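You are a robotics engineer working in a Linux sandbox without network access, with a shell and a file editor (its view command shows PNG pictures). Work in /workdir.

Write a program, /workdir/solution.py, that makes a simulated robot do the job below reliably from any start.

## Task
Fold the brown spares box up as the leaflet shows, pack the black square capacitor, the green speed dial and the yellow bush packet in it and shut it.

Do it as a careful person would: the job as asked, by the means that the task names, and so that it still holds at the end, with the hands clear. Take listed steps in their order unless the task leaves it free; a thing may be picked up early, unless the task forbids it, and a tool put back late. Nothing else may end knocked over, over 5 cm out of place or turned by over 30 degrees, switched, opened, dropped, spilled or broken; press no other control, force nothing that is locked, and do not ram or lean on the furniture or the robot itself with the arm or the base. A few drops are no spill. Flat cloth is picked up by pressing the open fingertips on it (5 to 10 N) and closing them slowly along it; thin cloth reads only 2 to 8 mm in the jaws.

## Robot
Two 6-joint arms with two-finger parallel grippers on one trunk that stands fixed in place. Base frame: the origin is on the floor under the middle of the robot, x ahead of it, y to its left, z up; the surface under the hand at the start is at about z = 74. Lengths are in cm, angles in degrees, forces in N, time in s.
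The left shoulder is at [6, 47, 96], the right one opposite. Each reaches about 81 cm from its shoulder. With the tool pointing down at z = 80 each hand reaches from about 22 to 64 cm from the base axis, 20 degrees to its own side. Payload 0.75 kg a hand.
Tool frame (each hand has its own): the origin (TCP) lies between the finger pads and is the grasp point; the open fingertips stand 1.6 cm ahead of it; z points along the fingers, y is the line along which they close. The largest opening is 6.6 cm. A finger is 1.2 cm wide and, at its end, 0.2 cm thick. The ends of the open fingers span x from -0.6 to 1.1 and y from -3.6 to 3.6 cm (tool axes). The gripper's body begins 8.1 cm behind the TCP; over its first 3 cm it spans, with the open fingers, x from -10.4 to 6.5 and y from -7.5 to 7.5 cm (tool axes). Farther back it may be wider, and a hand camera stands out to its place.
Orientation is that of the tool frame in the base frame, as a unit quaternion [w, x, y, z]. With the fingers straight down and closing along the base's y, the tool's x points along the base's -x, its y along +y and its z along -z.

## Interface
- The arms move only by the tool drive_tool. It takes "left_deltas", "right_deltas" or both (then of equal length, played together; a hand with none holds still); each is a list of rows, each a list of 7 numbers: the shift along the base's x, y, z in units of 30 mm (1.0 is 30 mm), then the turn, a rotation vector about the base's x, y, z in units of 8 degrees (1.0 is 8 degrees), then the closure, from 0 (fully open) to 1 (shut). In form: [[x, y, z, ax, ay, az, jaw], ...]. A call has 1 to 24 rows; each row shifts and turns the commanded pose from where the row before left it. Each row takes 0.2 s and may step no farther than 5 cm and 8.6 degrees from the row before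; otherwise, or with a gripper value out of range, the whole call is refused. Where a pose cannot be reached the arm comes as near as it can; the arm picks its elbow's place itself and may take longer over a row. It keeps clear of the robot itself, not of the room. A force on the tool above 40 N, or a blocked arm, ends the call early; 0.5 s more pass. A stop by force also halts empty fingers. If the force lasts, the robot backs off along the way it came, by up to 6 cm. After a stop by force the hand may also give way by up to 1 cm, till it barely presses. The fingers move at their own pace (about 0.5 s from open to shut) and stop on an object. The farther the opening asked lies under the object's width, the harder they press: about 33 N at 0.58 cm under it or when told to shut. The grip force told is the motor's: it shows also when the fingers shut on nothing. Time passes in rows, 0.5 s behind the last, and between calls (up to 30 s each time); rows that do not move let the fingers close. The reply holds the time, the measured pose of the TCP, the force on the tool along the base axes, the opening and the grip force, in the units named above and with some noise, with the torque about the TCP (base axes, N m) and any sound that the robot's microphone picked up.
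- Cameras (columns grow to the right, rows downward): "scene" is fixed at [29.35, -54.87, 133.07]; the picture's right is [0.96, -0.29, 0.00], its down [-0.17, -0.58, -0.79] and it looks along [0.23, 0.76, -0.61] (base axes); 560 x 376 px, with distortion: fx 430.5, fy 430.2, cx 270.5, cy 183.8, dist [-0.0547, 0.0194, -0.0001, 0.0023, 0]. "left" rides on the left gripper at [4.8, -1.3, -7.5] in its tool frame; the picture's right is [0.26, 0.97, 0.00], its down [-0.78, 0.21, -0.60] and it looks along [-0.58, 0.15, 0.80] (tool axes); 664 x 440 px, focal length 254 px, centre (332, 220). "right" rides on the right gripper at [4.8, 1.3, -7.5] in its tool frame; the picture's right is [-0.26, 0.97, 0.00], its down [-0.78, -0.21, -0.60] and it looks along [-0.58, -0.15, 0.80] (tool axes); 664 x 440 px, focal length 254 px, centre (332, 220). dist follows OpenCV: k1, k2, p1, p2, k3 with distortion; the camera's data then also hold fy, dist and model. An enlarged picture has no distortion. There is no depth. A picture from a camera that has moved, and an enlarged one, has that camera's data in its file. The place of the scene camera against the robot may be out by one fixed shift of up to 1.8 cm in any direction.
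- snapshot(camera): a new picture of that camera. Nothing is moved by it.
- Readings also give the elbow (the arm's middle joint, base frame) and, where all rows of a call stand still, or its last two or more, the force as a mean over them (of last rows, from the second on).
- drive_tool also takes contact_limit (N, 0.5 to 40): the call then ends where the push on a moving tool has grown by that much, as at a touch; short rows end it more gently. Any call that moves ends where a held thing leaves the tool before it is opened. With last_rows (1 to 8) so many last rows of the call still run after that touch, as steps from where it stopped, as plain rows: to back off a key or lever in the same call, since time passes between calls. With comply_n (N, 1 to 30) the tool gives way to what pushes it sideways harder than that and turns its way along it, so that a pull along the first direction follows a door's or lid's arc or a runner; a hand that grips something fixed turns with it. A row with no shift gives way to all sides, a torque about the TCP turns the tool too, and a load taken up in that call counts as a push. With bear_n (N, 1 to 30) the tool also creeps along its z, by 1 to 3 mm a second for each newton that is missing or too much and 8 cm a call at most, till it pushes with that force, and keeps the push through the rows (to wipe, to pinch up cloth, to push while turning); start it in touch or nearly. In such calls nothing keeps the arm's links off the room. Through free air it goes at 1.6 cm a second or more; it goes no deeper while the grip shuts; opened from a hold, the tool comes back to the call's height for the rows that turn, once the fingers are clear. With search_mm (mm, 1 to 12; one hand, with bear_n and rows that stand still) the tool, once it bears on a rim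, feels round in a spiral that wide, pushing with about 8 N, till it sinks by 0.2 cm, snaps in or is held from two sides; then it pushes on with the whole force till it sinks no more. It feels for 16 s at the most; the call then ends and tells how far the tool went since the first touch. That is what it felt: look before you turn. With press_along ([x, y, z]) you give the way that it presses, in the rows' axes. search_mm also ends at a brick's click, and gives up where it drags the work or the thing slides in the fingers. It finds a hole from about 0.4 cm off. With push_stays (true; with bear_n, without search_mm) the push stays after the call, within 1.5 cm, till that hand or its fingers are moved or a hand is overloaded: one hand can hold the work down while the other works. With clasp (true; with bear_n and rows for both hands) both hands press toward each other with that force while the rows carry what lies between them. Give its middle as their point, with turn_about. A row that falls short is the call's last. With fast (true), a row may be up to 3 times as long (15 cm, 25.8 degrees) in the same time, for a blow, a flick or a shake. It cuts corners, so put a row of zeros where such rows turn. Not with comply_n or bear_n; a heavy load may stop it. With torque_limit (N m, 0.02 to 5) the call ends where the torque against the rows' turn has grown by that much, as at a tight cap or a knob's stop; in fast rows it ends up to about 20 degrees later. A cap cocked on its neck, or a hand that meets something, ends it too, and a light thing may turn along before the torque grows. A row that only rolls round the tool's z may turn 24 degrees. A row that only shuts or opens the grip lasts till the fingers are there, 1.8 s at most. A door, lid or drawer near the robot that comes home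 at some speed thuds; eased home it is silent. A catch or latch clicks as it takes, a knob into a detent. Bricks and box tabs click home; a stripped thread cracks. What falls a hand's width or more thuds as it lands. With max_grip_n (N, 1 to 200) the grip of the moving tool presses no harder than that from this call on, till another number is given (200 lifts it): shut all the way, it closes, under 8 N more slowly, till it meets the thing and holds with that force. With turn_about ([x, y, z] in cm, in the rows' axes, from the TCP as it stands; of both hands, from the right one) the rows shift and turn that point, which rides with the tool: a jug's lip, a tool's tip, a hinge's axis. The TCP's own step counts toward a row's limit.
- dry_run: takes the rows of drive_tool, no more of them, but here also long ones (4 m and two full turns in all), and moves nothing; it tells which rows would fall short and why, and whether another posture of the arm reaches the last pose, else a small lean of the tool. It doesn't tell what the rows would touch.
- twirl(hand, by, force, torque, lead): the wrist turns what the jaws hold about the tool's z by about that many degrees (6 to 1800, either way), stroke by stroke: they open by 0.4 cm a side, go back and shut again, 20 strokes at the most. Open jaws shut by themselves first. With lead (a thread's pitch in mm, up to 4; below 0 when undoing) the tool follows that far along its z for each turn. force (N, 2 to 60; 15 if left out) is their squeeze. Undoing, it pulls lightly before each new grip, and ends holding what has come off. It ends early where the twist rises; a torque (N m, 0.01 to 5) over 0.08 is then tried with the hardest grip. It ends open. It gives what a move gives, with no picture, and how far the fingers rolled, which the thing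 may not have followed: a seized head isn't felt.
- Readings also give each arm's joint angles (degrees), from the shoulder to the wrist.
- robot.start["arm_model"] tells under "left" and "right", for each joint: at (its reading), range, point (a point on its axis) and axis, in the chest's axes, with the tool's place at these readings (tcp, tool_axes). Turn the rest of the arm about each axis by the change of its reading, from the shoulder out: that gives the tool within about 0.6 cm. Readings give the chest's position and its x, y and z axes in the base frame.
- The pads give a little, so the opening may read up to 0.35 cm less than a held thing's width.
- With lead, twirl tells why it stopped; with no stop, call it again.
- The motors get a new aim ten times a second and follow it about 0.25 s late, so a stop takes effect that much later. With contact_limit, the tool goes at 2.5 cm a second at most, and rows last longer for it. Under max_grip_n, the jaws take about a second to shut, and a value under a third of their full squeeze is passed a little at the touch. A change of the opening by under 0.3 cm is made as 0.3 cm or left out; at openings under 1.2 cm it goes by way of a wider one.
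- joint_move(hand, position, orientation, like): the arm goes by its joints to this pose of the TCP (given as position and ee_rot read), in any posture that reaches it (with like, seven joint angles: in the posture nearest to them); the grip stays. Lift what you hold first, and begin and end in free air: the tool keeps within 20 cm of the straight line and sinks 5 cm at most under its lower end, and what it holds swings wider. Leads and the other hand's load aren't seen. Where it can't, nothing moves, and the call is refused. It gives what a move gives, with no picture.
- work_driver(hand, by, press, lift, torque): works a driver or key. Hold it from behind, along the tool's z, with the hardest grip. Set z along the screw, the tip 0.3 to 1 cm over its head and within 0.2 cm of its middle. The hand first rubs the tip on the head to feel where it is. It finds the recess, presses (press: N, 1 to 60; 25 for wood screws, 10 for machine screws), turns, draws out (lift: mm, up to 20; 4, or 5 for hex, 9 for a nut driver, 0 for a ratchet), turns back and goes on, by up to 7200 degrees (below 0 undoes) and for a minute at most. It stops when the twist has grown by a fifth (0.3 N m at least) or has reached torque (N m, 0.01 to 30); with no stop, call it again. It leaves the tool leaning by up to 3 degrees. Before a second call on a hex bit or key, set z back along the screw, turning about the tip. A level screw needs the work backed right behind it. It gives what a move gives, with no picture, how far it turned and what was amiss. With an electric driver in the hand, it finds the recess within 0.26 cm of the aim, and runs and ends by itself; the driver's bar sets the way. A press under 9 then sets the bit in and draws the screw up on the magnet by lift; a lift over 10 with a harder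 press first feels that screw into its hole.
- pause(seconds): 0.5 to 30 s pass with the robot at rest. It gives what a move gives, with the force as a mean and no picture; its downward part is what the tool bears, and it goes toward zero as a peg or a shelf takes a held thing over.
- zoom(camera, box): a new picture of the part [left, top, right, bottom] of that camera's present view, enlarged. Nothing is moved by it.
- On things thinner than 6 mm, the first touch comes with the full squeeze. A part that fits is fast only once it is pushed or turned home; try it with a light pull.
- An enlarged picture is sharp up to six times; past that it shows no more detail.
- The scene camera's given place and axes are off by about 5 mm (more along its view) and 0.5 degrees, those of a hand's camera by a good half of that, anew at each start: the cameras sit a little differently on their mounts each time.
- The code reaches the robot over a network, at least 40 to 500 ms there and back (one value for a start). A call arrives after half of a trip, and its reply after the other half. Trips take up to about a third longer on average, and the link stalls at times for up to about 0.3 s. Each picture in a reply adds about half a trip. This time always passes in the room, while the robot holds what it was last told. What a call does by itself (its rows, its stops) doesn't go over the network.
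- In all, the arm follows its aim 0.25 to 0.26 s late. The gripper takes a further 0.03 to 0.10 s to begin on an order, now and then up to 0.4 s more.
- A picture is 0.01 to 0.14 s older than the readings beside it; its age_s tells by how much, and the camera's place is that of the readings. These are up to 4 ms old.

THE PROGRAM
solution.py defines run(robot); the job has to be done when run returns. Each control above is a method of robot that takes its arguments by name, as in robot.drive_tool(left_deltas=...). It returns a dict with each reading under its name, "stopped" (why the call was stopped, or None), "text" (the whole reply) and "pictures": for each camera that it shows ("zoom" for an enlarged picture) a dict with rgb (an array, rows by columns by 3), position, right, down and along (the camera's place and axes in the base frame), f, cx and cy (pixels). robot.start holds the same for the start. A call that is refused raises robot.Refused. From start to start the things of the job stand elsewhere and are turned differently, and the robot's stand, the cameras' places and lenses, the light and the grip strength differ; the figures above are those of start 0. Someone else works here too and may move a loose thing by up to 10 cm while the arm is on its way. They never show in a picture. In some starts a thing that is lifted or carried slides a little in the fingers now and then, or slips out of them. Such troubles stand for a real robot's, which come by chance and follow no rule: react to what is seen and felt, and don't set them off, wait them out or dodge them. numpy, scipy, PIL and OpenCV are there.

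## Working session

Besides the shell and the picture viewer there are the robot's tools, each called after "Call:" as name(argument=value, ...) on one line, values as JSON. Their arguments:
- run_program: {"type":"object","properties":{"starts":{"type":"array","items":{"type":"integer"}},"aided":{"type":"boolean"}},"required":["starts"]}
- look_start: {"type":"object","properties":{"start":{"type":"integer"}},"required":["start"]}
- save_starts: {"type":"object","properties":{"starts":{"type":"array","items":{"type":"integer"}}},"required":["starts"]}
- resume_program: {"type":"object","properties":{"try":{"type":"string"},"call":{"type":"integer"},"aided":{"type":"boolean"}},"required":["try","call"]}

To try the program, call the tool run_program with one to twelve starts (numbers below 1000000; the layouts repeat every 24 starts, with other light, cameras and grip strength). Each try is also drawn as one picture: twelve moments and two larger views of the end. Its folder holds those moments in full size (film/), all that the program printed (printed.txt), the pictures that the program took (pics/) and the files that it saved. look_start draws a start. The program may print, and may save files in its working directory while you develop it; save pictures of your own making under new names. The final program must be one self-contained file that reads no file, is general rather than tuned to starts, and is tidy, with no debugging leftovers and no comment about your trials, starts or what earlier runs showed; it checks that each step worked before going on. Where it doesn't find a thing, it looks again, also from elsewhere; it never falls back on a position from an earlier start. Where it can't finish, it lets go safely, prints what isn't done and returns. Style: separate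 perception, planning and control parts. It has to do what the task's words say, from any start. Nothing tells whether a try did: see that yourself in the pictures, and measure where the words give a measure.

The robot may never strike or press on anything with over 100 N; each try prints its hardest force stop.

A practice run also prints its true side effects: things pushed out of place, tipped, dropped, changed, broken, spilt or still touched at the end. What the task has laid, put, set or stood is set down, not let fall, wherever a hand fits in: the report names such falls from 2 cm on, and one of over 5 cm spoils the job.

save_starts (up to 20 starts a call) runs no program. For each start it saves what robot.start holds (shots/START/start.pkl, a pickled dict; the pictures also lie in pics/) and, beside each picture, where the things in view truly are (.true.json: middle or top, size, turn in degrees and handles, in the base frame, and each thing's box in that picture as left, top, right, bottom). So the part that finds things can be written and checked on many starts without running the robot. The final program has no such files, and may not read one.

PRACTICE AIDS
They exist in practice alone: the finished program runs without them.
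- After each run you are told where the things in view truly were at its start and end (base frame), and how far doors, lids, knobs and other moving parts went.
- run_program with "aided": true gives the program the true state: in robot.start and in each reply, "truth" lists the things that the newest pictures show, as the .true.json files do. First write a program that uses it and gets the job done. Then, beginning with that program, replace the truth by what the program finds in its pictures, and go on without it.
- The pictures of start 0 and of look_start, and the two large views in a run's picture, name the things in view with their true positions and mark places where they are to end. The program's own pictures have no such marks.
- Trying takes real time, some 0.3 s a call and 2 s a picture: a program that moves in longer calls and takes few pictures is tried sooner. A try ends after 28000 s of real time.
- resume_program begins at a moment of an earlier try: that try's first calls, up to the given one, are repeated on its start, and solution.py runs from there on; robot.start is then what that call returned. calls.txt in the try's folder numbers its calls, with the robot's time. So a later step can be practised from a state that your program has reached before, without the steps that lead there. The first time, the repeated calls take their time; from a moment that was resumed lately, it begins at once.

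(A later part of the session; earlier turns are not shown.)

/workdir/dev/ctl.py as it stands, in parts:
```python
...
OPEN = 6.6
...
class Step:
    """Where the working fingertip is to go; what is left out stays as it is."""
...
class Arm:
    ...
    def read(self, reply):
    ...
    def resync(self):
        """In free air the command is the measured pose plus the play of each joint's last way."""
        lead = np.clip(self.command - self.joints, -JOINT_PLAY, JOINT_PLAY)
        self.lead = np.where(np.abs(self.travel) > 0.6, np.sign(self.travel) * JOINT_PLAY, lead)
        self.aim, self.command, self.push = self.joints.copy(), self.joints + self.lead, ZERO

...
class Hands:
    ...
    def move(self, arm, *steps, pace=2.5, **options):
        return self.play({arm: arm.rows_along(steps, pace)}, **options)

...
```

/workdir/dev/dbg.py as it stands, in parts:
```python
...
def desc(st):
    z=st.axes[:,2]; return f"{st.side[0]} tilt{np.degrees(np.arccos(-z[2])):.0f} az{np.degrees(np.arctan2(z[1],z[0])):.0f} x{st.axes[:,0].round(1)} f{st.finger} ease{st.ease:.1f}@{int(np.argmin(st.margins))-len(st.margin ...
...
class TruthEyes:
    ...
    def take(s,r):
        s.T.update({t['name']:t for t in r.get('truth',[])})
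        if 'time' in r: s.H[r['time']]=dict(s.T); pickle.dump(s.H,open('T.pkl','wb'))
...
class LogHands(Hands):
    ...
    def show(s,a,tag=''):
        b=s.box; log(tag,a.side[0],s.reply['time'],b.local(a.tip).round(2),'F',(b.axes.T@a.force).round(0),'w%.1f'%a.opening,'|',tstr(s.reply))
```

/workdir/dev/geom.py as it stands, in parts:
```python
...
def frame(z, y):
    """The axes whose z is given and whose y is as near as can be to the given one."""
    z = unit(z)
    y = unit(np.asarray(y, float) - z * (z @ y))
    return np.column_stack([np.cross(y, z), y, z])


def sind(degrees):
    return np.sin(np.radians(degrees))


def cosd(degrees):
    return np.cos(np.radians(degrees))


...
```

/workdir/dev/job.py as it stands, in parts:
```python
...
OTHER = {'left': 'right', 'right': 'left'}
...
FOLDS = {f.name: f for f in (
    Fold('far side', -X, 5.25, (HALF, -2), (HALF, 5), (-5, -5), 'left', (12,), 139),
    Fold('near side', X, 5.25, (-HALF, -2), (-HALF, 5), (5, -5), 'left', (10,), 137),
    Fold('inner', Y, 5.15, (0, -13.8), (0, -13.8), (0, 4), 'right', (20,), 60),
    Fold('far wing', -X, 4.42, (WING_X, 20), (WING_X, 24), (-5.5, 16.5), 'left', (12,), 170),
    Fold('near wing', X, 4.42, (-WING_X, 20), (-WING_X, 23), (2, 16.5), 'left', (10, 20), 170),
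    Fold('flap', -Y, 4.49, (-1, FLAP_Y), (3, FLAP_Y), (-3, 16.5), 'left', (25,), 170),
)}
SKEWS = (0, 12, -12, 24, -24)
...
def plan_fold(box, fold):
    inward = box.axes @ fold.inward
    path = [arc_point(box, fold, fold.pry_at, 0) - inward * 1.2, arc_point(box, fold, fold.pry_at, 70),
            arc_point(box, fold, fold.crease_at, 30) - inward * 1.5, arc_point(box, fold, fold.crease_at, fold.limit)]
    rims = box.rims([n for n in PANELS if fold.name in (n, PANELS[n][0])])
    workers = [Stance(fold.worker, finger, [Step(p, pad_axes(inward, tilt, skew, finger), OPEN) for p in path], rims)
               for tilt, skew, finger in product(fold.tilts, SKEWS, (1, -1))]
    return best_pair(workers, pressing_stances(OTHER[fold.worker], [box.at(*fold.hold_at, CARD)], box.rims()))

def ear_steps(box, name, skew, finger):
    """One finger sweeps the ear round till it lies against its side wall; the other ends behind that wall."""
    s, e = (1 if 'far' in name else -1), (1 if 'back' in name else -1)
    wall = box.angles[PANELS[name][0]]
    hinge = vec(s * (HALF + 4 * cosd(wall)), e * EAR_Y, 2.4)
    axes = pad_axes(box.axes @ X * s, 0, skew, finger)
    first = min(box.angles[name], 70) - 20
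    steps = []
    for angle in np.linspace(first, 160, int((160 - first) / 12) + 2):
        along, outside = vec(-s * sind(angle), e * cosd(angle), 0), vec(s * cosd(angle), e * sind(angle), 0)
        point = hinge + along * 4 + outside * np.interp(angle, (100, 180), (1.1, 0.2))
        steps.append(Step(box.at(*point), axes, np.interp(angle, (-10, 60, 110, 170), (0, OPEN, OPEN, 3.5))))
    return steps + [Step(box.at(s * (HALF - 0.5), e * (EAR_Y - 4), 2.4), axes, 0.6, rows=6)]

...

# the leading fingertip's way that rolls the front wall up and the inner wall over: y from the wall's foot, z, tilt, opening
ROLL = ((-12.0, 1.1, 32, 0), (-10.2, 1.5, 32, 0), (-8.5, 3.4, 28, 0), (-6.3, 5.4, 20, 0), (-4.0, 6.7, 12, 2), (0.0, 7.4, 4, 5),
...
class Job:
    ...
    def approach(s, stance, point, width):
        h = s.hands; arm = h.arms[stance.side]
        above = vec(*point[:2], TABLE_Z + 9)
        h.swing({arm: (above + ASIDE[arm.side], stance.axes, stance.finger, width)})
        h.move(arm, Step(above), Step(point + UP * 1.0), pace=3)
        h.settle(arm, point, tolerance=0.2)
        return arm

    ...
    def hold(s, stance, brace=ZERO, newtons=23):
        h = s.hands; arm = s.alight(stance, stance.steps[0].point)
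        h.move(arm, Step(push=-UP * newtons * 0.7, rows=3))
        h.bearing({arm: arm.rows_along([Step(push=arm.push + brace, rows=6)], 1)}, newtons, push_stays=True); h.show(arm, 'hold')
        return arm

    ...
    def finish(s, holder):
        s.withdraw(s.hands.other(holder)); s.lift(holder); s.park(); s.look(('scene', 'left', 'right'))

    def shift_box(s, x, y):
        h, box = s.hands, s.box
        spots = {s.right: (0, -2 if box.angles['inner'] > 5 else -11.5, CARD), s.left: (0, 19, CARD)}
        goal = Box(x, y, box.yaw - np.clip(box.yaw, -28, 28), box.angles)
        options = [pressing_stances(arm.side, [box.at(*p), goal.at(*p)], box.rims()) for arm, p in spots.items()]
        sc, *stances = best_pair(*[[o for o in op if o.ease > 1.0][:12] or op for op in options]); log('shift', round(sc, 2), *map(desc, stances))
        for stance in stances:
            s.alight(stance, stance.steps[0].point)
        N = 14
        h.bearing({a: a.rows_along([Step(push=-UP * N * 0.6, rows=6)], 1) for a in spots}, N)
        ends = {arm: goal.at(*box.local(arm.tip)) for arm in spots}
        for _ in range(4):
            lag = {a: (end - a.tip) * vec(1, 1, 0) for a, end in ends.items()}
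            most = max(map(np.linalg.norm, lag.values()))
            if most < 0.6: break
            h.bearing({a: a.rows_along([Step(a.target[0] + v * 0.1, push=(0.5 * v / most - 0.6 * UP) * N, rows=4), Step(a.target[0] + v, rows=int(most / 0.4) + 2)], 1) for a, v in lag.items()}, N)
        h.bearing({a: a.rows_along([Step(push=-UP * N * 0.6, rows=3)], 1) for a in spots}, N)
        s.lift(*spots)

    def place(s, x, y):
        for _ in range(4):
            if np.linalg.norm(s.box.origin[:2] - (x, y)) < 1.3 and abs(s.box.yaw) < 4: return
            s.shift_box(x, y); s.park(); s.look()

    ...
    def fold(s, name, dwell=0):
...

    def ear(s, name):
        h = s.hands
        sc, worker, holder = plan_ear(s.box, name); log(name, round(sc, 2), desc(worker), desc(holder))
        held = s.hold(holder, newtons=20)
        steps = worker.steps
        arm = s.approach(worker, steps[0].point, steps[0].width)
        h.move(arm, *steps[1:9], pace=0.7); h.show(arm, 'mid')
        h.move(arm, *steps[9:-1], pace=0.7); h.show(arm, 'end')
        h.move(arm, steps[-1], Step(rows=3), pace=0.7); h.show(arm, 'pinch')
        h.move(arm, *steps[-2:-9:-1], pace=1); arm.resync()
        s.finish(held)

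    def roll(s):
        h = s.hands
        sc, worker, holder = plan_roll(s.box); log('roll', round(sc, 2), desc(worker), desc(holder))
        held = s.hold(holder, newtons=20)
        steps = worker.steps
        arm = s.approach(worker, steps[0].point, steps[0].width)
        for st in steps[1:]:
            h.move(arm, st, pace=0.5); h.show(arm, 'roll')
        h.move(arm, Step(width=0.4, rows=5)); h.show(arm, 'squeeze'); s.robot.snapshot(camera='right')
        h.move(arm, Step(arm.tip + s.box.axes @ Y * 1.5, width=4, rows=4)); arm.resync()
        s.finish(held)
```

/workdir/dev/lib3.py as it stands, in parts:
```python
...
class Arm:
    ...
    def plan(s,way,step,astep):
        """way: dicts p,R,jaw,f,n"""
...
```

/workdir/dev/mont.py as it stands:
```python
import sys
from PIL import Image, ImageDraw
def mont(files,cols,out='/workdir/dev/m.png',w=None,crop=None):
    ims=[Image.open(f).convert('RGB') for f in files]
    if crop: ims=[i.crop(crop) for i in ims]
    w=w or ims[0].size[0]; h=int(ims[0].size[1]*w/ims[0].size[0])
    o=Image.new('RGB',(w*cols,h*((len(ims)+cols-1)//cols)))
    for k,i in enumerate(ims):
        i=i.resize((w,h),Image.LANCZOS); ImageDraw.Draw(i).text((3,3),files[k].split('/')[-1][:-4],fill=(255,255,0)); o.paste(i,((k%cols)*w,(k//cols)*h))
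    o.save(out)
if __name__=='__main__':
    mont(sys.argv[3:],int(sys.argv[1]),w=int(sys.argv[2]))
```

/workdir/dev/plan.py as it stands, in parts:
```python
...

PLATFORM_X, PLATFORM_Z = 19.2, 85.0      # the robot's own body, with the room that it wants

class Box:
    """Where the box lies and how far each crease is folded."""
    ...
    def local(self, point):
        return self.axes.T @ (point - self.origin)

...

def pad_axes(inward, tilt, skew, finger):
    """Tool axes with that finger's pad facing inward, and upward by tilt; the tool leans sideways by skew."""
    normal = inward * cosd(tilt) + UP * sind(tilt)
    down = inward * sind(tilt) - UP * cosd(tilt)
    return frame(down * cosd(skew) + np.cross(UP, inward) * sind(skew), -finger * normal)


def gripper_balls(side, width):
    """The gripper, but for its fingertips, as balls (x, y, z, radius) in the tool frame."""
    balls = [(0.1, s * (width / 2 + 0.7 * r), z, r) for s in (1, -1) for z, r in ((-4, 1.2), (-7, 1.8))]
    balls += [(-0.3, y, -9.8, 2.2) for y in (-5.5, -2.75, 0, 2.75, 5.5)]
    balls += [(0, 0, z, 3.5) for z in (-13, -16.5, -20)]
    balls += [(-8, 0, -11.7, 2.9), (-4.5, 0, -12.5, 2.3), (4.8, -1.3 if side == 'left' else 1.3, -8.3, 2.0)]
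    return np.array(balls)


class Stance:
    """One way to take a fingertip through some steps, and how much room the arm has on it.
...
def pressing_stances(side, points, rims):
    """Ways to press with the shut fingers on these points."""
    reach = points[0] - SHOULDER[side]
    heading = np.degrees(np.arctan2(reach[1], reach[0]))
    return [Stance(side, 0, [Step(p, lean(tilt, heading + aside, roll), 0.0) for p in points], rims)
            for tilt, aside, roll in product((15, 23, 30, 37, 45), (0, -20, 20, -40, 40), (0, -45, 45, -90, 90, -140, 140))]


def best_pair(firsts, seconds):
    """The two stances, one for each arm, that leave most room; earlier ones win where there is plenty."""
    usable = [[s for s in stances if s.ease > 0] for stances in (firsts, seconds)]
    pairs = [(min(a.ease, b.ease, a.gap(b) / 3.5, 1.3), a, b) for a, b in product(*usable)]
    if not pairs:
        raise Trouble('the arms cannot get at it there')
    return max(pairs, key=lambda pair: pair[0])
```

```bash
/workdir/dev/L 1 200
```

```text
## runs/037_start20
LOOK 98.7 box(34.9,10.0,2) 
LOOK 98.7 box(34.9,10.0,2) fs=23
far side 1.3 l tilt17 az-132 x[-0.1  1.  -0.2] f1 ease1.5@-18 r tilt15 az25 x[-0.9  0.4 -0.2] f0 ease1.8@-2
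hold r 115.7 [-4.87 -4.85  0.39] F [-8. -2. 28.] w0.0 | box[35.0, 10.1, 74.1] y2.0 t0 RS=23
LOOK 115.7 box(35.0,10.1,2) fs=23
arc l 127.7 [5.58 5.36 2.94] F [ 8. -0.  4.] w6.6 | box[34.9, 10.2, 74.1] y2.0 t0 RS=137 RBE=-4 RFE=-4
box[34.9, 10.3, 74.1] y3.0 t0 RS=137 RBE=-6 RFE=-6
LOOK 168.6 box(34.9,10.3,3) fs=82
shift 1.28 r tilt15 az57 x[-0.5 -0.8 -0.3] f0 ease1.7@-1 l tilt23 az-72 x[-1.  -0.3 -0. ] f0 ease1.3@-8
LOOK 207.4 box(41.4,7.0,2) fs=82
near side 1.3 l tilt16 az-49 x[ 0.   1.  -0.2] f-1 ease1.6@-8 r tilt30 az70 x[-0.4  0.8  0.4] f0 ease1.4@-1
hold r 224.2 [ 5.17 -4.93  0.35] F [ 4. -2. 25.] w0.0 | box[41.4, 7.1, 74.1] y2.0 t0 RFE=-1 RS=82 RBE=-1
LOOK 224.2 box(41.4,7.1,2) fs=82
edge1 l 237.6 [-13.96  -1.76   0.24] F [-6.  7.  6.] w6.6 | box[41.4, 7.1, 74.1] y2.0 t0 RFE=-1 RS=82 RBE=-1
load2 l 240.7 [-13.07  -1.7    0.25] F [-14.   4.   6.] w6.6 | box[41.7, 7.3, 74.1] y0.0 t0 RFE=-1 RS=82 RBE=-1
0/0.0/12 10/4.2/-0
top l 243.7 [-8.82 -0.06  1.16] F [ 0. -0. -3.] w6.6 | box[41.8, 7.4, 74.1] y-1.0 t0 RFE=-1 RS=82 RBE=-1
LOOK 245.8 box(41.8,7.4,-1) fs=82
edge2 l 260.5 [-13.4   -1.74   0.24] F [-6.  6.  8.] w6.6 | box[41.8, 7.4, 74.1] y-1.0 t0 RFE=-1 RS=82 RBE=-1
load1 l 262.0 [-13.3   -1.86   0.22] F [-13.   3.   6.] w6.6 | box[41.8, 7.4, 74.1] y-1.0 t0 RFE=-1 RS=82 RBE=-1
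5/2.5/-1
top l 263.5 [-10.85  -0.81   0.68] F [ 1.  1. -3.] w6.6 | box[41.8, 7.4, 74.1] y-1.0 t0 RFE=-1 RS=82 RBE=-1
LOOK 265.2 box(41.8,7.4,-1) fs=82
edge2 l 280.0 [-13.35  -1.88   0.25] F [-6.  3.  5.] w6.6 | box[41.8, 7.4, 74.1] y-1.0 t0 RFE=-1 RS=82 RBE=-1
load2 l 284.6 [-13.2   -1.87   0.23] F [-14.   1.   3.] w6.6 | box[41.9, 7.5, 74.1] y-2.0 t0 RFE=-1 RS=82 RBE=-1
1/0.1/12 15/4.5/1
top l 287.7 [-8.52  0.05  1.57] F [-1.  2. -3.] w6.6 | box[42.3, 7.7, 74.1] y-4.0 t0 RFE=-1 RS=82 RBE=-1
LOOK 289.6 box(42.3,7.7,-4) fs=82
LOOK 300.2 box(42.2,7.7,-4) fs=82
far back ear 0.74 l tilt0 az0 x[0.1 1.  0. ] f-1 ease0.7@-1 r tilt15 az57 x[0.9 0.3 0.2] f0 ease1.5@-6
hold r 319.3 [-1.83 -2.49  0.29] F [-1. -3. 21.] w0.0 | box[42.4, 8.0, 74.1] y-4.0 t0 RS=82 RFE=-1 RBE=-1
mid l 330.4 [ 6.75 12.37  2.35] F [ 8.  1. -0.] w6.4 | box[42.3, 8.1, 74.3] y-3.0 t1 RBE=9 FW=1 RS=115 BW=-3 LFE=1 RFE=-1 LID=2
end l 334.3 [7.61 4.92 2.34] F [-6.  5.  1.] w4.0 | box[42.3, 8.1, 74.1] y-3.0 t0 RS=114 FW=1 LFE=1 RFE=-1
pinch l 336.9 [8.01 4.55 1.69] F [ 9. -5. -2.] w0.6 | box[42.3, 8.1, 74.1] y-3.0 t0 RS=113 FW=1 LFE=1 RFE=-1
LOOK 349.8 box(42.1,8.5,-1) fs=82
near back ear 1.3 l tilt0 az180 x[0. 1. 0.] f1 ease2.4@-3 r tilt15 az50 x[-0.   1.   0.2] f0 ease1.7@-2
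hold r 366.9 [  1.86 -11.22   0.29] F [-0.  0. 22.] w0.0 | box[42.1, 8.5, 74.2] y-1.0 t0 RFE=-1 LFE=1 RS=82
mid l 378.1 [-8.62 10.08  2.17] F [-3.  3.  2.] w6.6 | box[42.1, 8.5, 74.2] y-1.0 t0 RFE=-1 LFE=1 RS=82
end l 381.6 [-10.39   4.56   2.06] F [-2.  4.  2.] w4.0 | box[42.1, 8.5, 74.2] y-1.0 t0 RFE=-1 LFE=1 RS=82
pinch l 384.1 [-7.69  4.09  2.05] F [-3.  4.  1.] w0.7 | box[42.1, 8.5, 74.2] y-1.0 t0 RFE=-1 LFE=1 RS=82
LOOK 397.3 box(42.0,8.4,-1) fs=82
```

```bash
cd /workdir; ls runs/009_start0/pics | grep -i zoom | head -20; python dev/mont.py 2 700 $(ls runs/009_start0/pics/*zoom*.png | head -4)
```

```text
004_zoom.json
004_zoom.png
006_zoom.json
006_zoom.png
010_zoom.json
010_zoom.png
011_zoom.json
011_zoom.png
012_zoom.json
012_zoom.png
```

View /workdir/dev/m.png

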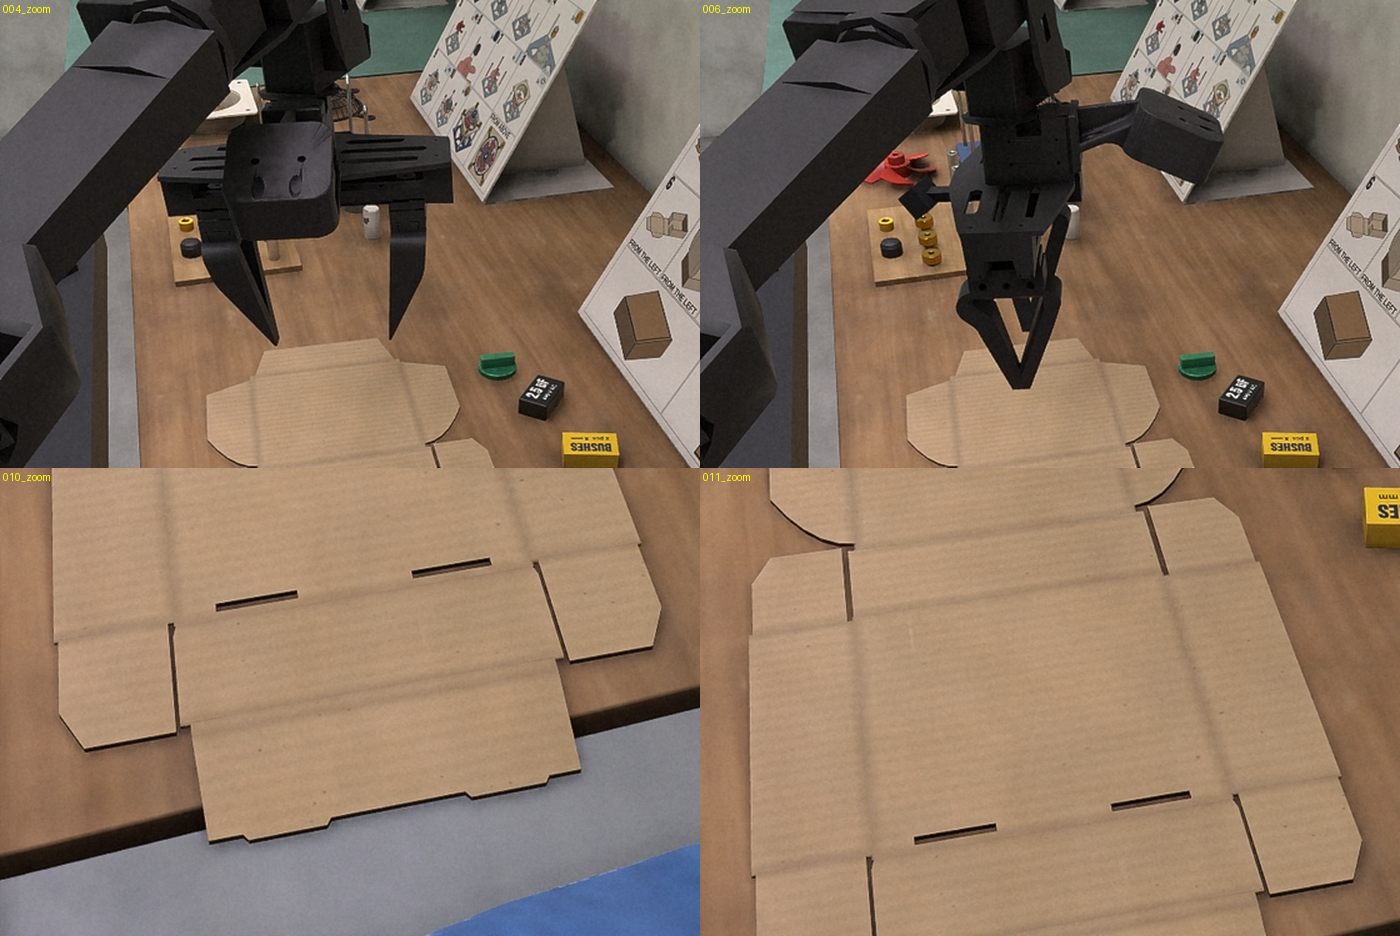

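```bash
cd /workdir; python - <<'E'
s=open('/workdir/dev/plan.py').read()
a=s.index("def pad_axes"); b=s.index("def gripper_balls")
s=s[:a]+'''def pad_axes(inward, tilt, skew, finger, twist=0.0):
    """Tool axes with that finger's pad facing inward, and upward by tilt.

    The tool leans sideways by skew; twist brings the lower corner of the fingertip to the fore."""
    across = np.cross(UP, inward)
    normal = inward * cosd(tilt) + UP * sind(tilt) + across * np.sign(skew) * np.tan(np.radians(twist))
    down = inward * sind(tilt) - UP * cosd(tilt)
    return frame(down * cosd(skew) + across * sind(skew), -finger * normal)


'''+s[b:]
open('/workdir/dev/plan.py','w').write(s)
s=open('/workdir/dev/job.py').read()
s=s.replace("[Step(p, pad_axes(inward, tilt, skew, finger), OPEN) for p in path], rims)\n               for tilt, skew, finger in product(fold.tilts, SKEWS, (1, -1))]","[Step(p, pad_axes(inward, tilt, skew, finger, 15), OPEN) for p in path], rims)\n               for tilt, skew, finger in product(fold.tilts, SKEWS[1:], (1, -1))]")
a=s.index("def ear_steps"); b=s.index("# the leading fingertip")
s=s[:a]+'''def ear_point(box, name, angle, lever=4.4):
    """Where a fingertip is when it holds the ear at this angle from outside."""
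    s, e = (1 if 'far' in name else -1), (1 if 'back' in name else -1)
    wall = box.angles[PANELS[name][0]]
    hinge = vec(s * (HALF + 1.6 * cosd(wall)), e * EAR_Y, 1.7)
    flat, inward = Y * e, vec(-s * sind(wall), 0, cosd(wall))
    along, outside = flat * cosd(angle) + inward * sind(angle), flat * sind(angle) - inward * cosd(angle)
    return box.at(*(hinge + along * lever + outside * (0.15 + 0.7 * abs(sind(angle)))))

def plan_ear(box, name):
    s = 1 if 'far' in name else -1
    side, e = ('left', 1) if 'back' in name else ('right', -1)
    rims, inward = box.rims([name]), -s * box.axes @ X
    path = [ear_point(box, name, a) for a in (-20, 90, 140)] + [ear_point(box, name, 60, 5.5) - inward * OPEN]
    workers = [Stance(side, finger, [Step(p, pad_axes(inward, 10, skew * s * e, finger), 3.5) for p in path], rims)
               for skew, finger in product((20, 28, 12), (1, -1))]
    holders = [st for x, y in ((2, 3), (2, 11), (4, -3)) for st in pressing_stances(OTHER[side], [box.at(-s * x, -e * y, CARD)], rims)]
    return best_pair(workers, holders)

'''+s[b:]
a=s.index("    def ear(s"); b=s.index("    def roll(s")
s=s[:a]+'''    def ear(s, name, reach=130, pinch=None):
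        h, box = s.hands, s.box
        sc, worker, holder = plan_ear(s.box, name); log(name, round(sc, 2), desc(worker), desc(holder))
        held = s.hold(holder, newtons=14)
        at = lambda *a: ear_point(box, name, *a)
        arm = s.approach(worker, at(-20), 3.5); s.robot.snapshot(camera=worker.side)
        for a in range(0, reach, 45):
            h.move(arm, *[Step(at(b)) for b in np.linspace(a, min(a + 45, reach), 4)[1:]], pace=0.6); h.show(arm, 'sweep')
        h.move(arm, *[Step(at(b)) for b in np.arange(reach - 15, 29, -15)], Step(at(20, 5)), pace=1); h.show(arm, 'back')
        if pinch:
            arm.finger = -arm.finger
            h.move(arm, Step(at(30, 4.8), width=OPEN), pace=1)
            h.move(arm, *[Step(at(b, 4)) for b in range(45, 136, 15)], pace=0.6); h.show(arm, 'second')
            h.move(arm, Step(at(150, 4), width=5), Step(at(170, 3.8), width=pinch, rows=6), Step(rows=3), pace=0.6); h.show(arm, 'pinch')
            h.move(arm, Step(at(150, 4), width=5, rows=3), *[Step(at(b, 4), width=OPEN) for b in range(135, 59, -15)], pace=1); h.show(arm, 'back')
        arm.resync(); s.eyes.take(h.reply)
        s.finish(held)

'''+s[b:]
open('/workdir/dev/job.py','w').write(s)
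E
dev/C 037_start20 168.6
cat > solution.py <<'E'
import sys; sys.path.insert(0,'/workdir/dev')
from job import *
def run(robot):
    j=Job(robot,'037_start20')
    j.ear('far back ear',100,1.2)
    j.ear('far front ear',140)
    j.place(41.5,7)
    j.fold('near side',28)
E
cd dev; python - <<'E'
from job import *
for b,n in ((Box(35,10,0,{'far side':82}),'far'),(Box(41.5,7,0,{'far side':82,'near side':82}),'near')):
    for e in('back','front'):
        sc,w,h=plan_ear(b,n+' '+e+' ear'); print(n,e,sc,desc(w),desc(h))
    sc,w,h=plan_fold(b,FOLDS[n+' side']); print(sc,desc(w),desc(h))
E
```

```text
87 168.6 s drive_tool
88 168.8 s snapshot
89 169.1 s snapshot
90 169.4 s snapshot
far back 0.8387522256766863 l tilt16 az-129 x[-0.   1.  -0.2] f1 ease0.8@-1 r tilt15 az63 x[ 0.9 -0.4 -0. ] f0 ease1.7@-2
far front 0.7877773321611438 r tilt22 az116 x[-0.1 -0.9 -0.3] f-1 ease0.8@-1 l tilt15 az-52 x[-0.8 -0.6 -0. ] f0 ease1.4@-4
1.3 l tilt27 az-115 x[-0.3  0.9 -0.3] f1 ease1.5@-2 r tilt15 az45 x[ 0.  -1.  -0.2] f0 ease1.6@-3
near back 0.8387522256766863 l tilt16 az-51 x[ 0.   1.  -0.2] f-1 ease0.8@-1 r tilt15 az74 x[-0.4  0.9  0.2] f0 ease0.9@-6
near front 0.8387522256766863 r tilt16 az51 x[ 0.  -1.  -0.2] f1 ease0.8@-1 l tilt15 az-85 x[-1.  -0.1 -0. ] f0 ease1.7@-2
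1.2519324484656493 l tilt16 az-51 x[-0.3 -0.9  0.2] f1 ease1.6@-8 r tilt37 az70 x[-0.4  0.8  0.5] f0 ease1.3@-2
```

Call:
resume_program(try="037_start20", call=87, aided=true)

```text
start 20: the program crashed; ended at 344 s after 103 calls; force stops 0; side effects: parcel is still touched; parcel left side is still touched; picture: runs/038_start20/film.png
truly, at the start (base frame, cm): brown spares box middle [32.2, 10.9, 74.1], turned -4.0 degrees; black square capacitor middle [59.7, 26.1, 74.9], turned -129.0 degrees; brown spares box inside top [32.2, 11.0, 74.3], turned -4.0 degrees; green speed dial middle [59.6, 6.0, 74.9], turned 142.0 degrees; yellow bush packet middle [53.8, 14.3, 74.9], turned 174.0 degrees; brown spares box inner wall middle [31.0, -5.8, 74.1], turned to -0.0 degrees (shut 90.0, open 0.0); brown spares box wall top middle [31.2, -2.9, 74.1], turned to -0.0 degrees (shut 90.0, open 0.0); brown spares box front wall middle [31.4, 0.1, 74.1], turned to -0.0 degrees (shut 90.0, open 0.0); brown spares box right front ear middle [42.2, -0.7, 74.1], turned to -0.0 degrees (shut 90.0, open 0.0); brown spares box left front ear middle [20.7, 1.0, 74.1], turned to -0.0 degrees (shut 90.0, open 0.0); brown spares box right side middle [43.0, 10.1, 74.1], turned to -0.0 degrees (shut 90.0, open 0.0); brown spares box right lid wing middle [43.6, 31.5, 74.1], turned to 0.0 degrees (shut 90.0, open 0.0); brown spares box lid middle [33.8, 31.9, 74.1], turned to 0.0 degrees (shut 90.0, open 0.0); small folded blue t-shirt middle [40.0, -32.0, 77.1], turned -89.0 degrees; brown spares box right back ear middle [43.8, 20.8, 74.1], turned to 0.0 degrees (shut 90.0, open 0.0); brown spares box back wall middle [33.0, 21.7, 74.1], turned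 to -0.0 degrees (shut 90.0, open 0.0)
truly, at the end (base frame, cm): brown spares box middle [41.9, 7.3, 74.1], turned 1.0 degrees; black square capacitor middle [59.7, 26.1, 74.9], turned -129.0 degrees; brown spares box inside top [41.9, 7.5, 74.3], turned 1.0 degrees; green speed dial middle [59.6, 6.0, 74.9], turned 142.0 degrees; yellow bush packet middle [53.8, 14.3, 74.9], turned 174.0 degrees; brown spares box left side middle [31.1, 7.1, 74.1], turned to -0.0 degrees (shut 90.0, open 0.0); brown spares box right front ear middle [48.4, -1.0, 77.6], turned to 78.9 degrees (shut 90.0, open 0.0); brown spares box right side middle [51.0, 7.5, 76.7], turned to 69.8 degrees (shut 90.0, open 0.0); brown spares box front wall middle [42.1, -3.5, 74.2], turned to 0.0 degrees (shut 90.0, open 0.0); brown spares box left front ear middle [31.3, -3.7, 74.2], turned to 0.0 degrees (shut 90.0, open 0.0); brown spares box wall top middle [42.2, -6.5, 74.2], turned to 0.3 degrees (shut 90.0, open 0.0); brown spares box inner wall middle [42.2, -9.5, 74.2], turned to -0.0 degrees (shut 90.0, open 0.0); brown spares box left back ear middle [30.9, 17.8, 74.2], turned to 0.0 degrees (shut 90.0, open 0.0); brown spares box right back ear middle [48.1, 15.3, 77.7], turned to 88.2 degrees (shut 90.0, open 0.0); brown spares box back wall middle [41.7, 18.1, 74.1], turned to 0.0 degrees (shut 90.0, open 0.0); brown spares box left lid wing middle [31.7, 28.6, 74.2], turned to 0.1 degrees (shut 90.0, open 0.0)
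truly, parts that move: brown spares box inner wall turns from 90 (shut) to 0 (open) degrees: -0 at the start, -0 to -0 on the way, -0 at the end; brown spares box wall top turns from 90 (shut) to 0 (open) degrees: -0 at the start, -0 to 0.3 on the way, 0.3 at the end; brown spares box front wall turns from 90 (shut) to 0 (open) degrees: -0 at the start, -0 to -0 on the way, 0 at the end; brown spares box right front ear turns from 90 (shut) to 0 (open) degrees: -0 at the start, -5.8 to 149.8 on the way, 78.9 at the end; brown spares box left front ear turns from 90 (shut) to 0 (open) degrees: -0 at the start, -0 to -0 on the way, 0 at the end; brown spares box right side turns from 90 (shut) to 0 (open) degrees: -0 at the start, -0 to 137.4 on the way, 69.8 at the end; brown spares box right lid wing turns from 90 (shut) to 0 (open) degrees: 0 at the start, 0 to 0.1 on the way, 0.1 at the end; brown spares box lid turns from 90 (shut) to 0 (open) degrees: 0 at the start, 0 to 0 on the way, -0 at the end
Traceback (most recent call last):
  File "solution.py", line 8, in run
    j.fold('near side',28)
    ~~~~~~^^^^^^^^^^^^^^^^
  File "/workdir/dev/job.py", line 197, in fold
    s.pry(fold, worker); s.look(('scene', worker.side))
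    ~~~~~^^^^^^^^^^^^^^
  File "/workdir/dev/job.py", line 159, in pry
    h.bearing({arm: arm.rows_along([Step(push=arm.push + inward * missing * 0.8, rows=4)], 1)}, 2)
    ~~~~~~~~~^^^^^^^^^^^^^^^^^^^^^^^^^^^^^^^^^^^^^^^^^^^^^^^^^^^^^^^^^^^^^^^^^^^^^^^^^^^^^^^^^^^^^
  File "/workdir/dev/ctl.py", line 189, in bearing
    return self.play(rows, bear_n=newtons, press_along=[0, 0, -1], **options)
           ~~~~~~~~~^^^^^^^^^^^^^^^^^^^^^^^^^^^^^^^^^^^^^^^^^^^^^^^^^^^^^^^^^
  File "/workdir/dev/dbg.py", line 30, in play
    try: ok=super().play(rows,**o)
            ~~~~~~~~~~~~^^^^^^^^^^
  File "/workdir/dev/ctl.py", line 158, in play
    raise Trouble('an arm fell short of its goal')
ctl.Trouble: an arm fell short of its goal
```

```bash
/workdir/dev/L 1 200
```

```text
## runs/038_start20
LOOK 168.6 box(34.9,10.3,3) fs=82
far back ear 0.85 l tilt16 az-126 x[-0.1  1.  -0.2] f1 ease0.8@-1 r tilt15 az63 x[ 0.9 -0.4 -0. ] f0 ease1.7@-2
hold r 184.3 [-2.04 -3.22  0.25] F [ 3.  5. 15.] w0.0 | box[34.9, 10.3, 74.1] y3.0 t0 RS=82 RFE=-1 RBE=-1
sweep l 194.3 [ 5.69 11.67  1.7 ] F [ 5. -2. -2.] w3.5 | box[34.9, 10.3, 74.1] y3.0 t0 RBE=39 RS=82 RFE=-1
sweep l 196.3 [3.96 8.97 2.03] F [-3.  3. -0.] w3.5 | box[34.9, 10.3, 74.1] y3.0 t0 RBE=87 RS=82 RFE=-1
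sweep l 197.6 [3.97 8.29 2.04] F [-3.  4.  1.] w3.5 | box[34.9, 10.3, 74.1] y3.0 t0 RBE=101 RS=82 RFE=-1
back l 200.3 [ 6.83 12.71  1.77] F [-3.  1.  1.] w3.5 | box[34.9, 10.3, 74.1] y3.0 t0 RBE=50 RS=81 RFE=-1
second l 205.3 [4.84 5.73 1.84] F [-4.  3.  2.] w6.6 | box[35.3, 10.0, 74.1] y0.0 t0 RBE=118 RS=66 RFE=-1
pinch l 208.2 [7.6  4.69 1.33] F [ 2. -0. -1.] w1.2 | box[35.0, 10.0, 74.1] y1.0 t0 RBE=166 RS=80 RFE=-1
back l 211.8 [ 5.1  10.53  1.81] F [-2.  2.  0.] w6.6 | box[35.0, 10.0, 74.1] y1.0 t0 RBE=88 RS=77 RFE=-1
LOOK 221.3 box(35.0,10.0,1) fs=77 fbe=88
far front ear 0.96 r tilt22 az117 x[0.  0.9 0.3] f1 ease1.0@-1 l tilt15 az-52 x[-1.   0.1 -0.2] f0 ease1.5@-4
hold l 237.5 [-1.74  2.67  0.48] F [-0.  1. 15.] w0.0 | box[35.1, 9.7, 74.1] y1.0 t0 RBE=88 RS=77 RFE=-1
sweep r 249.8 [  6.28 -12.2    1.18] F [ 6.  4. -3.] w3.5 | box[35.1, 9.7, 74.1] y1.0 t0 RFE=35 RBE=88 RS=77
sweep r 251.7 [ 4.28 -9.14  2.31] F [-3. -5.  2.] w3.5 | box[35.1, 9.7, 74.1] y1.0 t0 RFE=87 RBE=88 RS=74
sweep r 254.0 [ 5.1  -5.59  1.99] F [-5. -7.  2.] w3.5 | box[35.1, 9.7, 74.1] y1.0 t0 RFE=143 RS=73 RBE=88
sweep r 255.3 [ 5.33 -5.21  1.91] F [-5. -7.  1.] w3.5 | box[35.1, 9.7, 74.1] y1.0 t0 RFE=150 RS=72 RBE=88
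back r 259.3 [  7.04 -12.84   1.83] F [ 2.  2. -0.] w3.5 | box[35.1, 9.7, 74.1] y1.0 t0 RFE=79 RBE=88 RS=70
LOOK 269.5 box(35.1,9.7,1) fs=70 ffe=79 fbe=88
shift 1.3 r tilt15 az57 x[-0.5 -0.8 -0.3] f0 ease1.8@-2 l tilt15 az-72 x[-0.3  0.9 -0.3] f0 ease1.3@-8
LOOK 308.0 box(41.7,7.0,1) fs=70 ffe=79 fbe=88
near side 0.68 l tilt26 az-68 x[-0.3 -0.9  0.3] f1 ease0.7@-8 r tilt15 az30 x[-0.5  0.9 -0. ] f0 ease0.7@-6
hold r 325.5 [ 5.37 -4.6   0.24] F [ 7. -2. 22.] w0.0 | box[41.9, 7.3, 74.1] y1.0 t0 RFE=79 RS=70 RBE=88
LOOK 325.5 box(41.9,7.3,1) fs=70 ffe=79 fbe=88
edge1 l 340.6 [-13.77  -2.22   0.27] F [-7.  8. 10.] w6.6 | box[41.9, 7.3, 74.1] y1.0 t0 RFE=79 RS=70 RBE=88
TXT 343.4 ["left hand out of reach, approached as far as the arm can: row 3 (row 3: the arm would meet the robot's body; short by 0.2 cm and 0.0 degrees)"]
    s.pry(fold, worker); s.look(('scene', worker.side))
    ~~~~~^^^^^^^^^^^^^^
  File "/workdir/dev/job.py", line 159, in pry
    h.bearing({arm: arm.rows_along([Step(push=arm.push + inward * missing * 0.8, rows=4)], 1)}, 2)
```

```bash
cd /workdir
python - <<'E'
s=open('/workdir/dev/job.py').read()
s=s.replace("(-5, -5), 'left', (12,)","((-5, -5), (-5, -2), (-3, -3)), 'left', (12,)").replace("(5, -5), 'left', (10,)","((5, -5), (5, -2), (5, 0), (3, -3)), 'left', (10,)")
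s=s.replace("(0, 4), 'right'","((0, 4), (0, 2)), 'right'").replace("(-5.5, 16.5), 'left'","((-5.5, 16.5),), 'left'").replace("(2, 16.5), 'left'","((2, 16.5),), 'left'").replace("(-3, 16.5), 'left'","((-3, 16.5),), 'left'")
s=s.replace("pressing_stances(OTHER[fold.worker], [box.at(*fold.hold_at, CARD)], box.rims()))","[st for p in fold.hold_at for st in pressing_stances(OTHER[fold.worker], [box.at(*p, CARD)], box.rims())])")
open('/workdir/dev/job.py','w').write(s)
E
dev/C 038_start20 308 | head -1
cat > solution.py <<'E'
import sys; sys.path.insert(0,'/workdir/dev')
from job import *
def run(robot):
    j=Job(robot,'038_start20')
    j.fold('near side',28)
    j.ear('near back ear',155)
    j.ear('near front ear',140)
    j.place(36,9)
    j.fold('inner')
E
cd dev; python - <<'E'
from job import *
b=Box(41.7,7,1,{'far side':70,'far front ear':79,'far back ear':88})
sc,w,h=plan_fold(b,FOLDS['near side']); print(sc,desc(w),desc(h),b.local(h.steps[0].point))
E
```

```text
167 308.0 s drive_tool
0.85637905294079 l tilt16 az-50 x[-0.3 -1.   0.2] f1 ease1.6@-8 r tilt37 az73 x[-0.4  0.8  0.5] f0 ease0.9@-1 [5.  0.  0.3]
```

Call:
resume_program(try="038_start20", call=167, aided=true)

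```text
start 20: the program crashed; ended at 348 s after 25 calls; force stops 0; side effects: parcel is still touched; parcel left side is still touched; picture: runs/039_start20/film.png
truly, at the start (base frame, cm): brown spares box middle [32.2, 10.9, 74.1], turned -4.0 degrees; black square capacitor middle [59.7, 26.1, 74.9], turned -129.0 degrees; brown spares box inside top [32.2, 11.0, 74.3], turned -4.0 degrees; green speed dial middle [59.6, 6.0, 74.9], turned 142.0 degrees; yellow bush packet middle [53.8, 14.3, 74.9], turned 174.0 degrees; brown spares box inner wall middle [31.0, -5.8, 74.1], turned to -0.0 degrees (shut 90.0, open 0.0); brown spares box wall top middle [31.2, -2.9, 74.1], turned to -0.0 degrees (shut 90.0, open 0.0); brown spares box front wall middle [31.4, 0.1, 74.1], turned to -0.0 degrees (shut 90.0, open 0.0); brown spares box right front ear middle [42.2, -0.7, 74.1], turned to -0.0 degrees (shut 90.0, open 0.0); brown spares box left front ear middle [20.7, 1.0, 74.1], turned to -0.0 degrees (shut 90.0, open 0.0); brown spares box right side middle [43.0, 10.1, 74.1], turned to -0.0 degrees (shut 90.0, open 0.0); brown spares box right lid wing middle [43.6, 31.5, 74.1], turned to 0.0 degrees (shut 90.0, open 0.0); brown spares box lid middle [33.8, 31.9, 74.1], turned to 0.0 degrees (shut 90.0, open 0.0); small folded blue t-shirt middle [40.0, -32.0, 77.1], turned -89.0 degrees; brown spares box right back ear middle [43.8, 20.8, 74.1], turned to 0.0 degrees (shut 90.0, open 0.0); brown spares box back wall middle [33.0, 21.7, 74.1], turned to -0.0 degrees (shut 90.0, open 0.0)
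truly, at the end (base frame, cm): brown spares box middle [42.4, 7.1, 74.1], turned 4.0 degrees; black square capacitor middle [59.7, 26.1, 74.9], turned -129.0 degrees; brown spares box inside top [42.4, 7.2, 74.3], turned 4.0 degrees; green speed dial middle [59.6, 6.0, 74.9], turned 142.0 degrees; yellow bush packet middle [53.8, 14.3, 74.9], turned 174.0 degrees; brown spares box left side middle [31.9, 6.4, 75.2], turned to 23.4 degrees (shut 90.0, open 0.0); brown spares box right side middle [51.5, 7.6, 76.7], turned to 69.8 degrees (shut 90.0, open 0.0); brown spares box right front ear middle [49.3, -0.9, 77.6], turned to 78.8 degrees (shut 90.0, open 0.0); brown spares box left front ear middle [32.5, -4.3, 75.2], turned to 0.0 degrees (shut 90.0, open 0.0); brown spares box right back ear middle [48.2, 15.3, 77.7], turned to 88.1 degrees (shut 90.0, open 0.0); brown spares box front wall middle [43.1, -3.8, 74.2], turned to 0.1 degrees (shut 90.0, open 0.0); brown spares box back wall middle [41.8, 17.9, 74.1], turned to 0.0 degrees (shut 90.0, open 0.0); brown spares box wall top middle [43.3, -6.7, 74.2], turned to 0.3 degrees (shut 90.0, open 0.0); brown spares box left back ear middle [31.2, 17.1, 75.2], turned to 0.0 degrees (shut 90.0, open 0.0); brown spares box inner wall middle [43.5, -9.7, 74.2], turned to -0.0 degrees (shut 90.0, open 0.0); brown spares box lid middle [41.1, 28.1, 74.2], turned to -0.0 degrees (shut 90.0, open 0.0)
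truly, parts that move: brown spares box inner wall turns from 90 (shut) to 0 (open) degrees: -0 at the start, -0 to -0 on the way, -0 at the end; brown spares box wall top turns from 90 (shut) to 0 (open) degrees: -0 at the start, -0 to 0.3 on the way, 0.3 at the end; brown spares box front wall turns from 90 (shut) to 0 (open) degrees: -0 at the start, -0 to 0.1 on the way, 0.1 at the end; brown spares box right front ear turns from 90 (shut) to 0 (open) degrees: -0 at the start, -0.9 to 149.8 on the way, 78.8 at the end; brown spares box left front ear turns from 90 (shut) to 0 (open) degrees: -0 at the start, -0 to -0 on the way, 0 at the end; brown spares box right side turns from 90 (shut) to 0 (open) degrees: -0 at the start, -0 to 82.2 on the way, 69.8 at the end; brown spares box right lid wing turns from 90 (shut) to 0 (open) degrees: 0 at the start, 0 to 0.1 on the way, 0.1 at the end; brown spares box lid turns from 90 (shut) to 0 (open) degrees: 0 at the start, 0 to 0 on the way, -0 at the end
Traceback (most recent call last):
  File "solution.py", line 5, in run
    j.fold('near side',28)
    ~~~~~~^^^^^^^^^^^^^^^^
  File "/workdir/dev/job.py", line 197, in fold
    s.pry(fold, worker); s.look(('scene', worker.side))
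    ~~~~~^^^^^^^^^^^^^^
  File "/workdir/dev/job.py", line 166, in pry
    h.play({arm: arm.rows_along([Step(arm.target[0] + ahead * 0.7, rows=4)], 1)}, bear_n=N, press_along=list(map(float, -out)))
    ~~~~~~^^^^^^^^^^^^^^^^^^^^^^^^^^^^^^^^^^^^^^^^^^^^^^^^^^^^^^^^^^^^^^^^^^^^^^^^^^^^^^^^^^^^^^^^^^^^^^^^^^^^^^^^^^^^^^^^^^^^^
  File "/workdir/dev/dbg.py", line 30, in play
    try: ok=super().play(rows,**o)
            ~~~~~~~~~~~~^^^^^^^^^^
  File "/workdir/dev/ctl.py", line 158, in play
    raise Trouble('an arm fell short of its goal')
ctl.Trouble: an arm fell short of its goal
```

```bash
/workdir/dev/L 1 200
```

```text
## runs/039_start20
LOOK 308.0 box(41.7,7.0,1) fs=70 ffe=79 fbe=88
near side 0.85 l tilt16 az-50 x[-0.3 -1.   0.2] f1 ease1.6@-8 r tilt37 az73 x[-0.4  0.8  0.5] f0 ease0.9@-1
hold r 322.4 [5.23 0.22 0.39] F [-2. -8. 26.] w0.0 | box[41.9, 7.2, 74.1] y1.0 t0 RS=70 RFE=79 RBE=88
LOOK 322.4 box(41.9,7.2,1) fs=70 ffe=79 fbe=88
edge2 l 338.9 [-13.45  -1.9    0.18] F [-7.  8.  8.] w6.6 | box[41.9, 7.3, 74.1] y1.0 t0 RS=70 RFE=79 RBE=88
load1 l 340.4 [-13.42  -1.91   0.18] F [-12.   3.   3.] w6.6 | box[41.9, 7.3, 74.1] y1.0 t0 RS=70 RFE=79 RBE=88
TXT 348.3 ["left hand out of reach, approached as far as the arm can: row 4 (row 4: the arm would meet the robot's body; short by 0.1 cm and 0.0 degrees)"]
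    s.pry(fold, worker); s.look(('scene', worker.side))
    ~~~~~^^^^^^^^^^^^^^
  File "/workdir/dev/job.py", line 166, in pry
    h.play({arm: arm.rows_along([Step(arm.target[0] + ahead * 0.7, rows=4)], 1)}, bear_n=N, press_along=list(map(float, -out)))
```

```bash
cd /workdir; python - <<'E'
s=open('/workdir/dev/job.py').read()
s=s.replace("def shift_box(s, x, y):","def shift_box(s, x, y, yaw):").replace("box.yaw - np.clip(box.yaw, -28, 28)","box.yaw + np.clip(yaw - box.yaw, -28, 28)")
s=s.replace("def place(s, x, y):","def place(s, x, y, yaw=0):").replace("abs(s.box.yaw) < 4: return","abs(s.box.yaw - yaw) < 4: return").replace("s.shift_box(x, y);","s.shift_box(x, y, yaw);")
s=s.replace("(-HALF, -2), (-HALF, 5)","(-HALF, -3), (-HALF, 4)")
open('/workdir/dev/job.py','w').write(s)
s=open('/workdir/dev/plan.py').read()
s=s.replace("PLATFORM_X, PLATFORM_Z = 19.2","PLATFORM_X, PLATFORM_Z = 20.2")
open('/workdir/dev/plan.py','w').write(s)
E
cat > solution.py <<'E'
import sys; sys.path.insert(0,'/workdir/dev')
from job import *
def run(robot):
    j=Job(robot,'038_start20')
    j.place(43,5,6)
    j.fold('near side',28)
    j.ear('near back ear',155)
    j.ear('near front ear',140)
    j.place(36,9)
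    j.fold('inner')
E
cd dev; python - <<'E'
from job import *
b=Box(43,5,6,{'far side':70,'far front ear':79,'far back ear':88})
sc,w,h=plan_fold(b,FOLDS['near side']); print(sc,desc(w),desc(h),b.local(h.steps[0].point))
E
```

```text
0.8425982411095452 l tilt26 az-63 x[ 0.2  0.9 -0.3] f-1 ease0.8@-8 r tilt30 az70 x[-0.4  0.8  0.4] f0 ease1.0@-1 [ 5.  -2.   0.3]
```

Call:
resume_program(try="038_start20", call=167, aided=true)

```text
start 20: the program crashed; ended at 379 s after 46 calls; force stops 0; side effects: parcel is still touched; parcel left side is still touched; picture: runs/040_start20/film.png
truly, at the start (base frame, cm): brown spares box middle [32.2, 10.9, 74.1], turned -4.0 degrees; black square capacitor middle [59.7, 26.1, 74.9], turned -129.0 degrees; brown spares box inside top [32.2, 11.0, 74.3], turned -4.0 degrees; green speed dial middle [59.6, 6.0, 74.9], turned 142.0 degrees; yellow bush packet middle [53.8, 14.3, 74.9], turned 174.0 degrees; brown spares box inner wall middle [31.0, -5.8, 74.1], turned to -0.0 degrees (shut 90.0, open 0.0); brown spares box wall top middle [31.2, -2.9, 74.1], turned to -0.0 degrees (shut 90.0, open 0.0); brown spares box front wall middle [31.4, 0.1, 74.1], turned to -0.0 degrees (shut 90.0, open 0.0); brown spares box right front ear middle [42.2, -0.7, 74.1], turned to -0.0 degrees (shut 90.0, open 0.0); brown spares box left front ear middle [20.7, 1.0, 74.1], turned to -0.0 degrees (shut 90.0, open 0.0); brown spares box right side middle [43.0, 10.1, 74.1], turned to -0.0 degrees (shut 90.0, open 0.0); brown spares box right lid wing middle [43.6, 31.5, 74.1], turned to 0.0 degrees (shut 90.0, open 0.0); brown spares box lid middle [33.8, 31.9, 74.1], turned to 0.0 degrees (shut 90.0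, open 0.0); small folded blue t-shirt middle [40.0, -32.0, 77.1], turned -89.0 degrees; brown spares box right back ear middle [43.8, 20.8, 74.1], turned to 0.0 degrees (shut 90.0, open 0.0); brown spares box back wall middle [33.0, 21.7, 74.1], turned to -0.0 degrees (shut 90.0, open 0.0)
truly, at the end (base frame, cm): brown spares box middle [43.4, 5.2, 74.1], turned 6.0 degrees; black square capacitor middle [59.7, 26.1, 74.9], turned -129.0 degrees; brown spares box inside top [43.4, 5.4, 74.3], turned 6.0 degrees; green speed dial middle [59.6, 6.0, 74.9], turned 142.0 degrees; yellow bush packet middle [54.2, 14.2, 74.9], turned 178.0 degrees; brown spares box left side middle [32.7, 4.1, 74.8], turned to 14.9 degrees (shut 90.0, open 0.0); brown spares box right side middle [52.4, 6.1, 76.7], turned to 70.0 degrees (shut 90.0, open 0.0); brown spares box right front ear middle [50.5, -2.5, 77.6], turned to 78.9 degrees (shut 90.0, open 0.0); brown spares box left front ear middle [33.8, -6.6, 74.8], turned to 0.0 degrees (shut 90.0, open 0.0); brown spares box front wall middle [44.4, -5.6, 74.2], turned to 0.0 degrees (shut 90.0, open 0.0); brown spares box right back ear middle [48.9, 13.7, 77.6], turned to 88.1 degrees (shut 90.0, open 0.0); brown spares box wall top middle [44.7, -8.6, 74.2], turned to 0.3 degrees (shut 90.0, open 0.0); brown spares box inner wall middle [45.0, -11.5, 74.2], turned to -0.0 degrees (shut 90.0, open 0.0); brown spares box back wall middle [42.3, 16.0, 74.1], turned to 0.0 degrees (shut 90.0, open 0.0); brown spares box left back ear middle [31.7, 14.9, 74.8], turned to 0.0 degrees (shut 90.0, open 0.0); brown spares box lid middle [41.3, 26.2, 74.1], turned to -0.0 degrees (shut 90.0, open 0.0)
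truly, parts that move: brown spares box inner wall turns from 90 (shut) to 0 (open) degrees: -0 at the start, -0 to -0 on the way, -0 at the end; brown spares box wall top turns from 90 (shut) to 0 (open) degrees: -0 at the start, -0 to 0.3 on the way, 0.3 at the end; brown spares box front wall turns from 90 (shut) to 0 (open) degrees: -0 at the start, -0 to -0 on the way, 0 at the end; brown spares box right front ear turns from 90 (shut) to 0 (open) degrees: -0 at the start, -0 to 78.9 on the way, 78.9 at the end; brown spares box left front ear turns from 90 (shut) to 0 (open) degrees: -0 at the start, -0 to -0 on the way, 0 at the end; brown spares box right side turns from 90 (shut) to 0 (open) degrees: -0 at the start, -0 to 70 on the way, 70 at the end; brown spares box right lid wing turns from 90 (shut) to 0 (open) degrees: 0 at the start, 0 to 0.1 on the way, 0.1 at the end; brown spares box lid turns from 90 (shut) to 0 (open) degrees: 0 at the start, 0 to 0 on the way, -0 at the end
Traceback (most recent call last):
  File "solution.py", line 6, in run
    j.fold('near side',28)
    ~~~~~~^^^^^^^^^^^^^^^^
  File "/workdir/dev/job.py", line 197, in fold
    s.pry(fold, worker); s.look(('scene', worker.side))
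    ~~~~~^^^^^^^^^^^^^^
  File "/workdir/dev/job.py", line 166, in pry
    h.play({arm: arm.rows_along([Step(arm.target[0] + ahead * 0.7, rows=4)], 1)}, bear_n=N, press_along=list(map(float, -out)))
    ~~~~~~^^^^^^^^^^^^^^^^^^^^^^^^^^^^^^^^^^^^^^^^^^^^^^^^^^^^^^^^^^^^^^^^^^^^^^^^^^^^^^^^^^^^^^^^^^^^^^^^^^^^^^^^^^^^^^^^^^^^^
  File "/workdir/dev/dbg.py", line 30, in play
    try: ok=super().play(rows,**o)
            ~~~~~~~~~~~~^^^^^^^^^^
  File "/workdir/dev/ctl.py", line 158, in play
    raise Trouble('an arm fell short of its goal')
ctl.Trouble: an arm fell short of its goal
```

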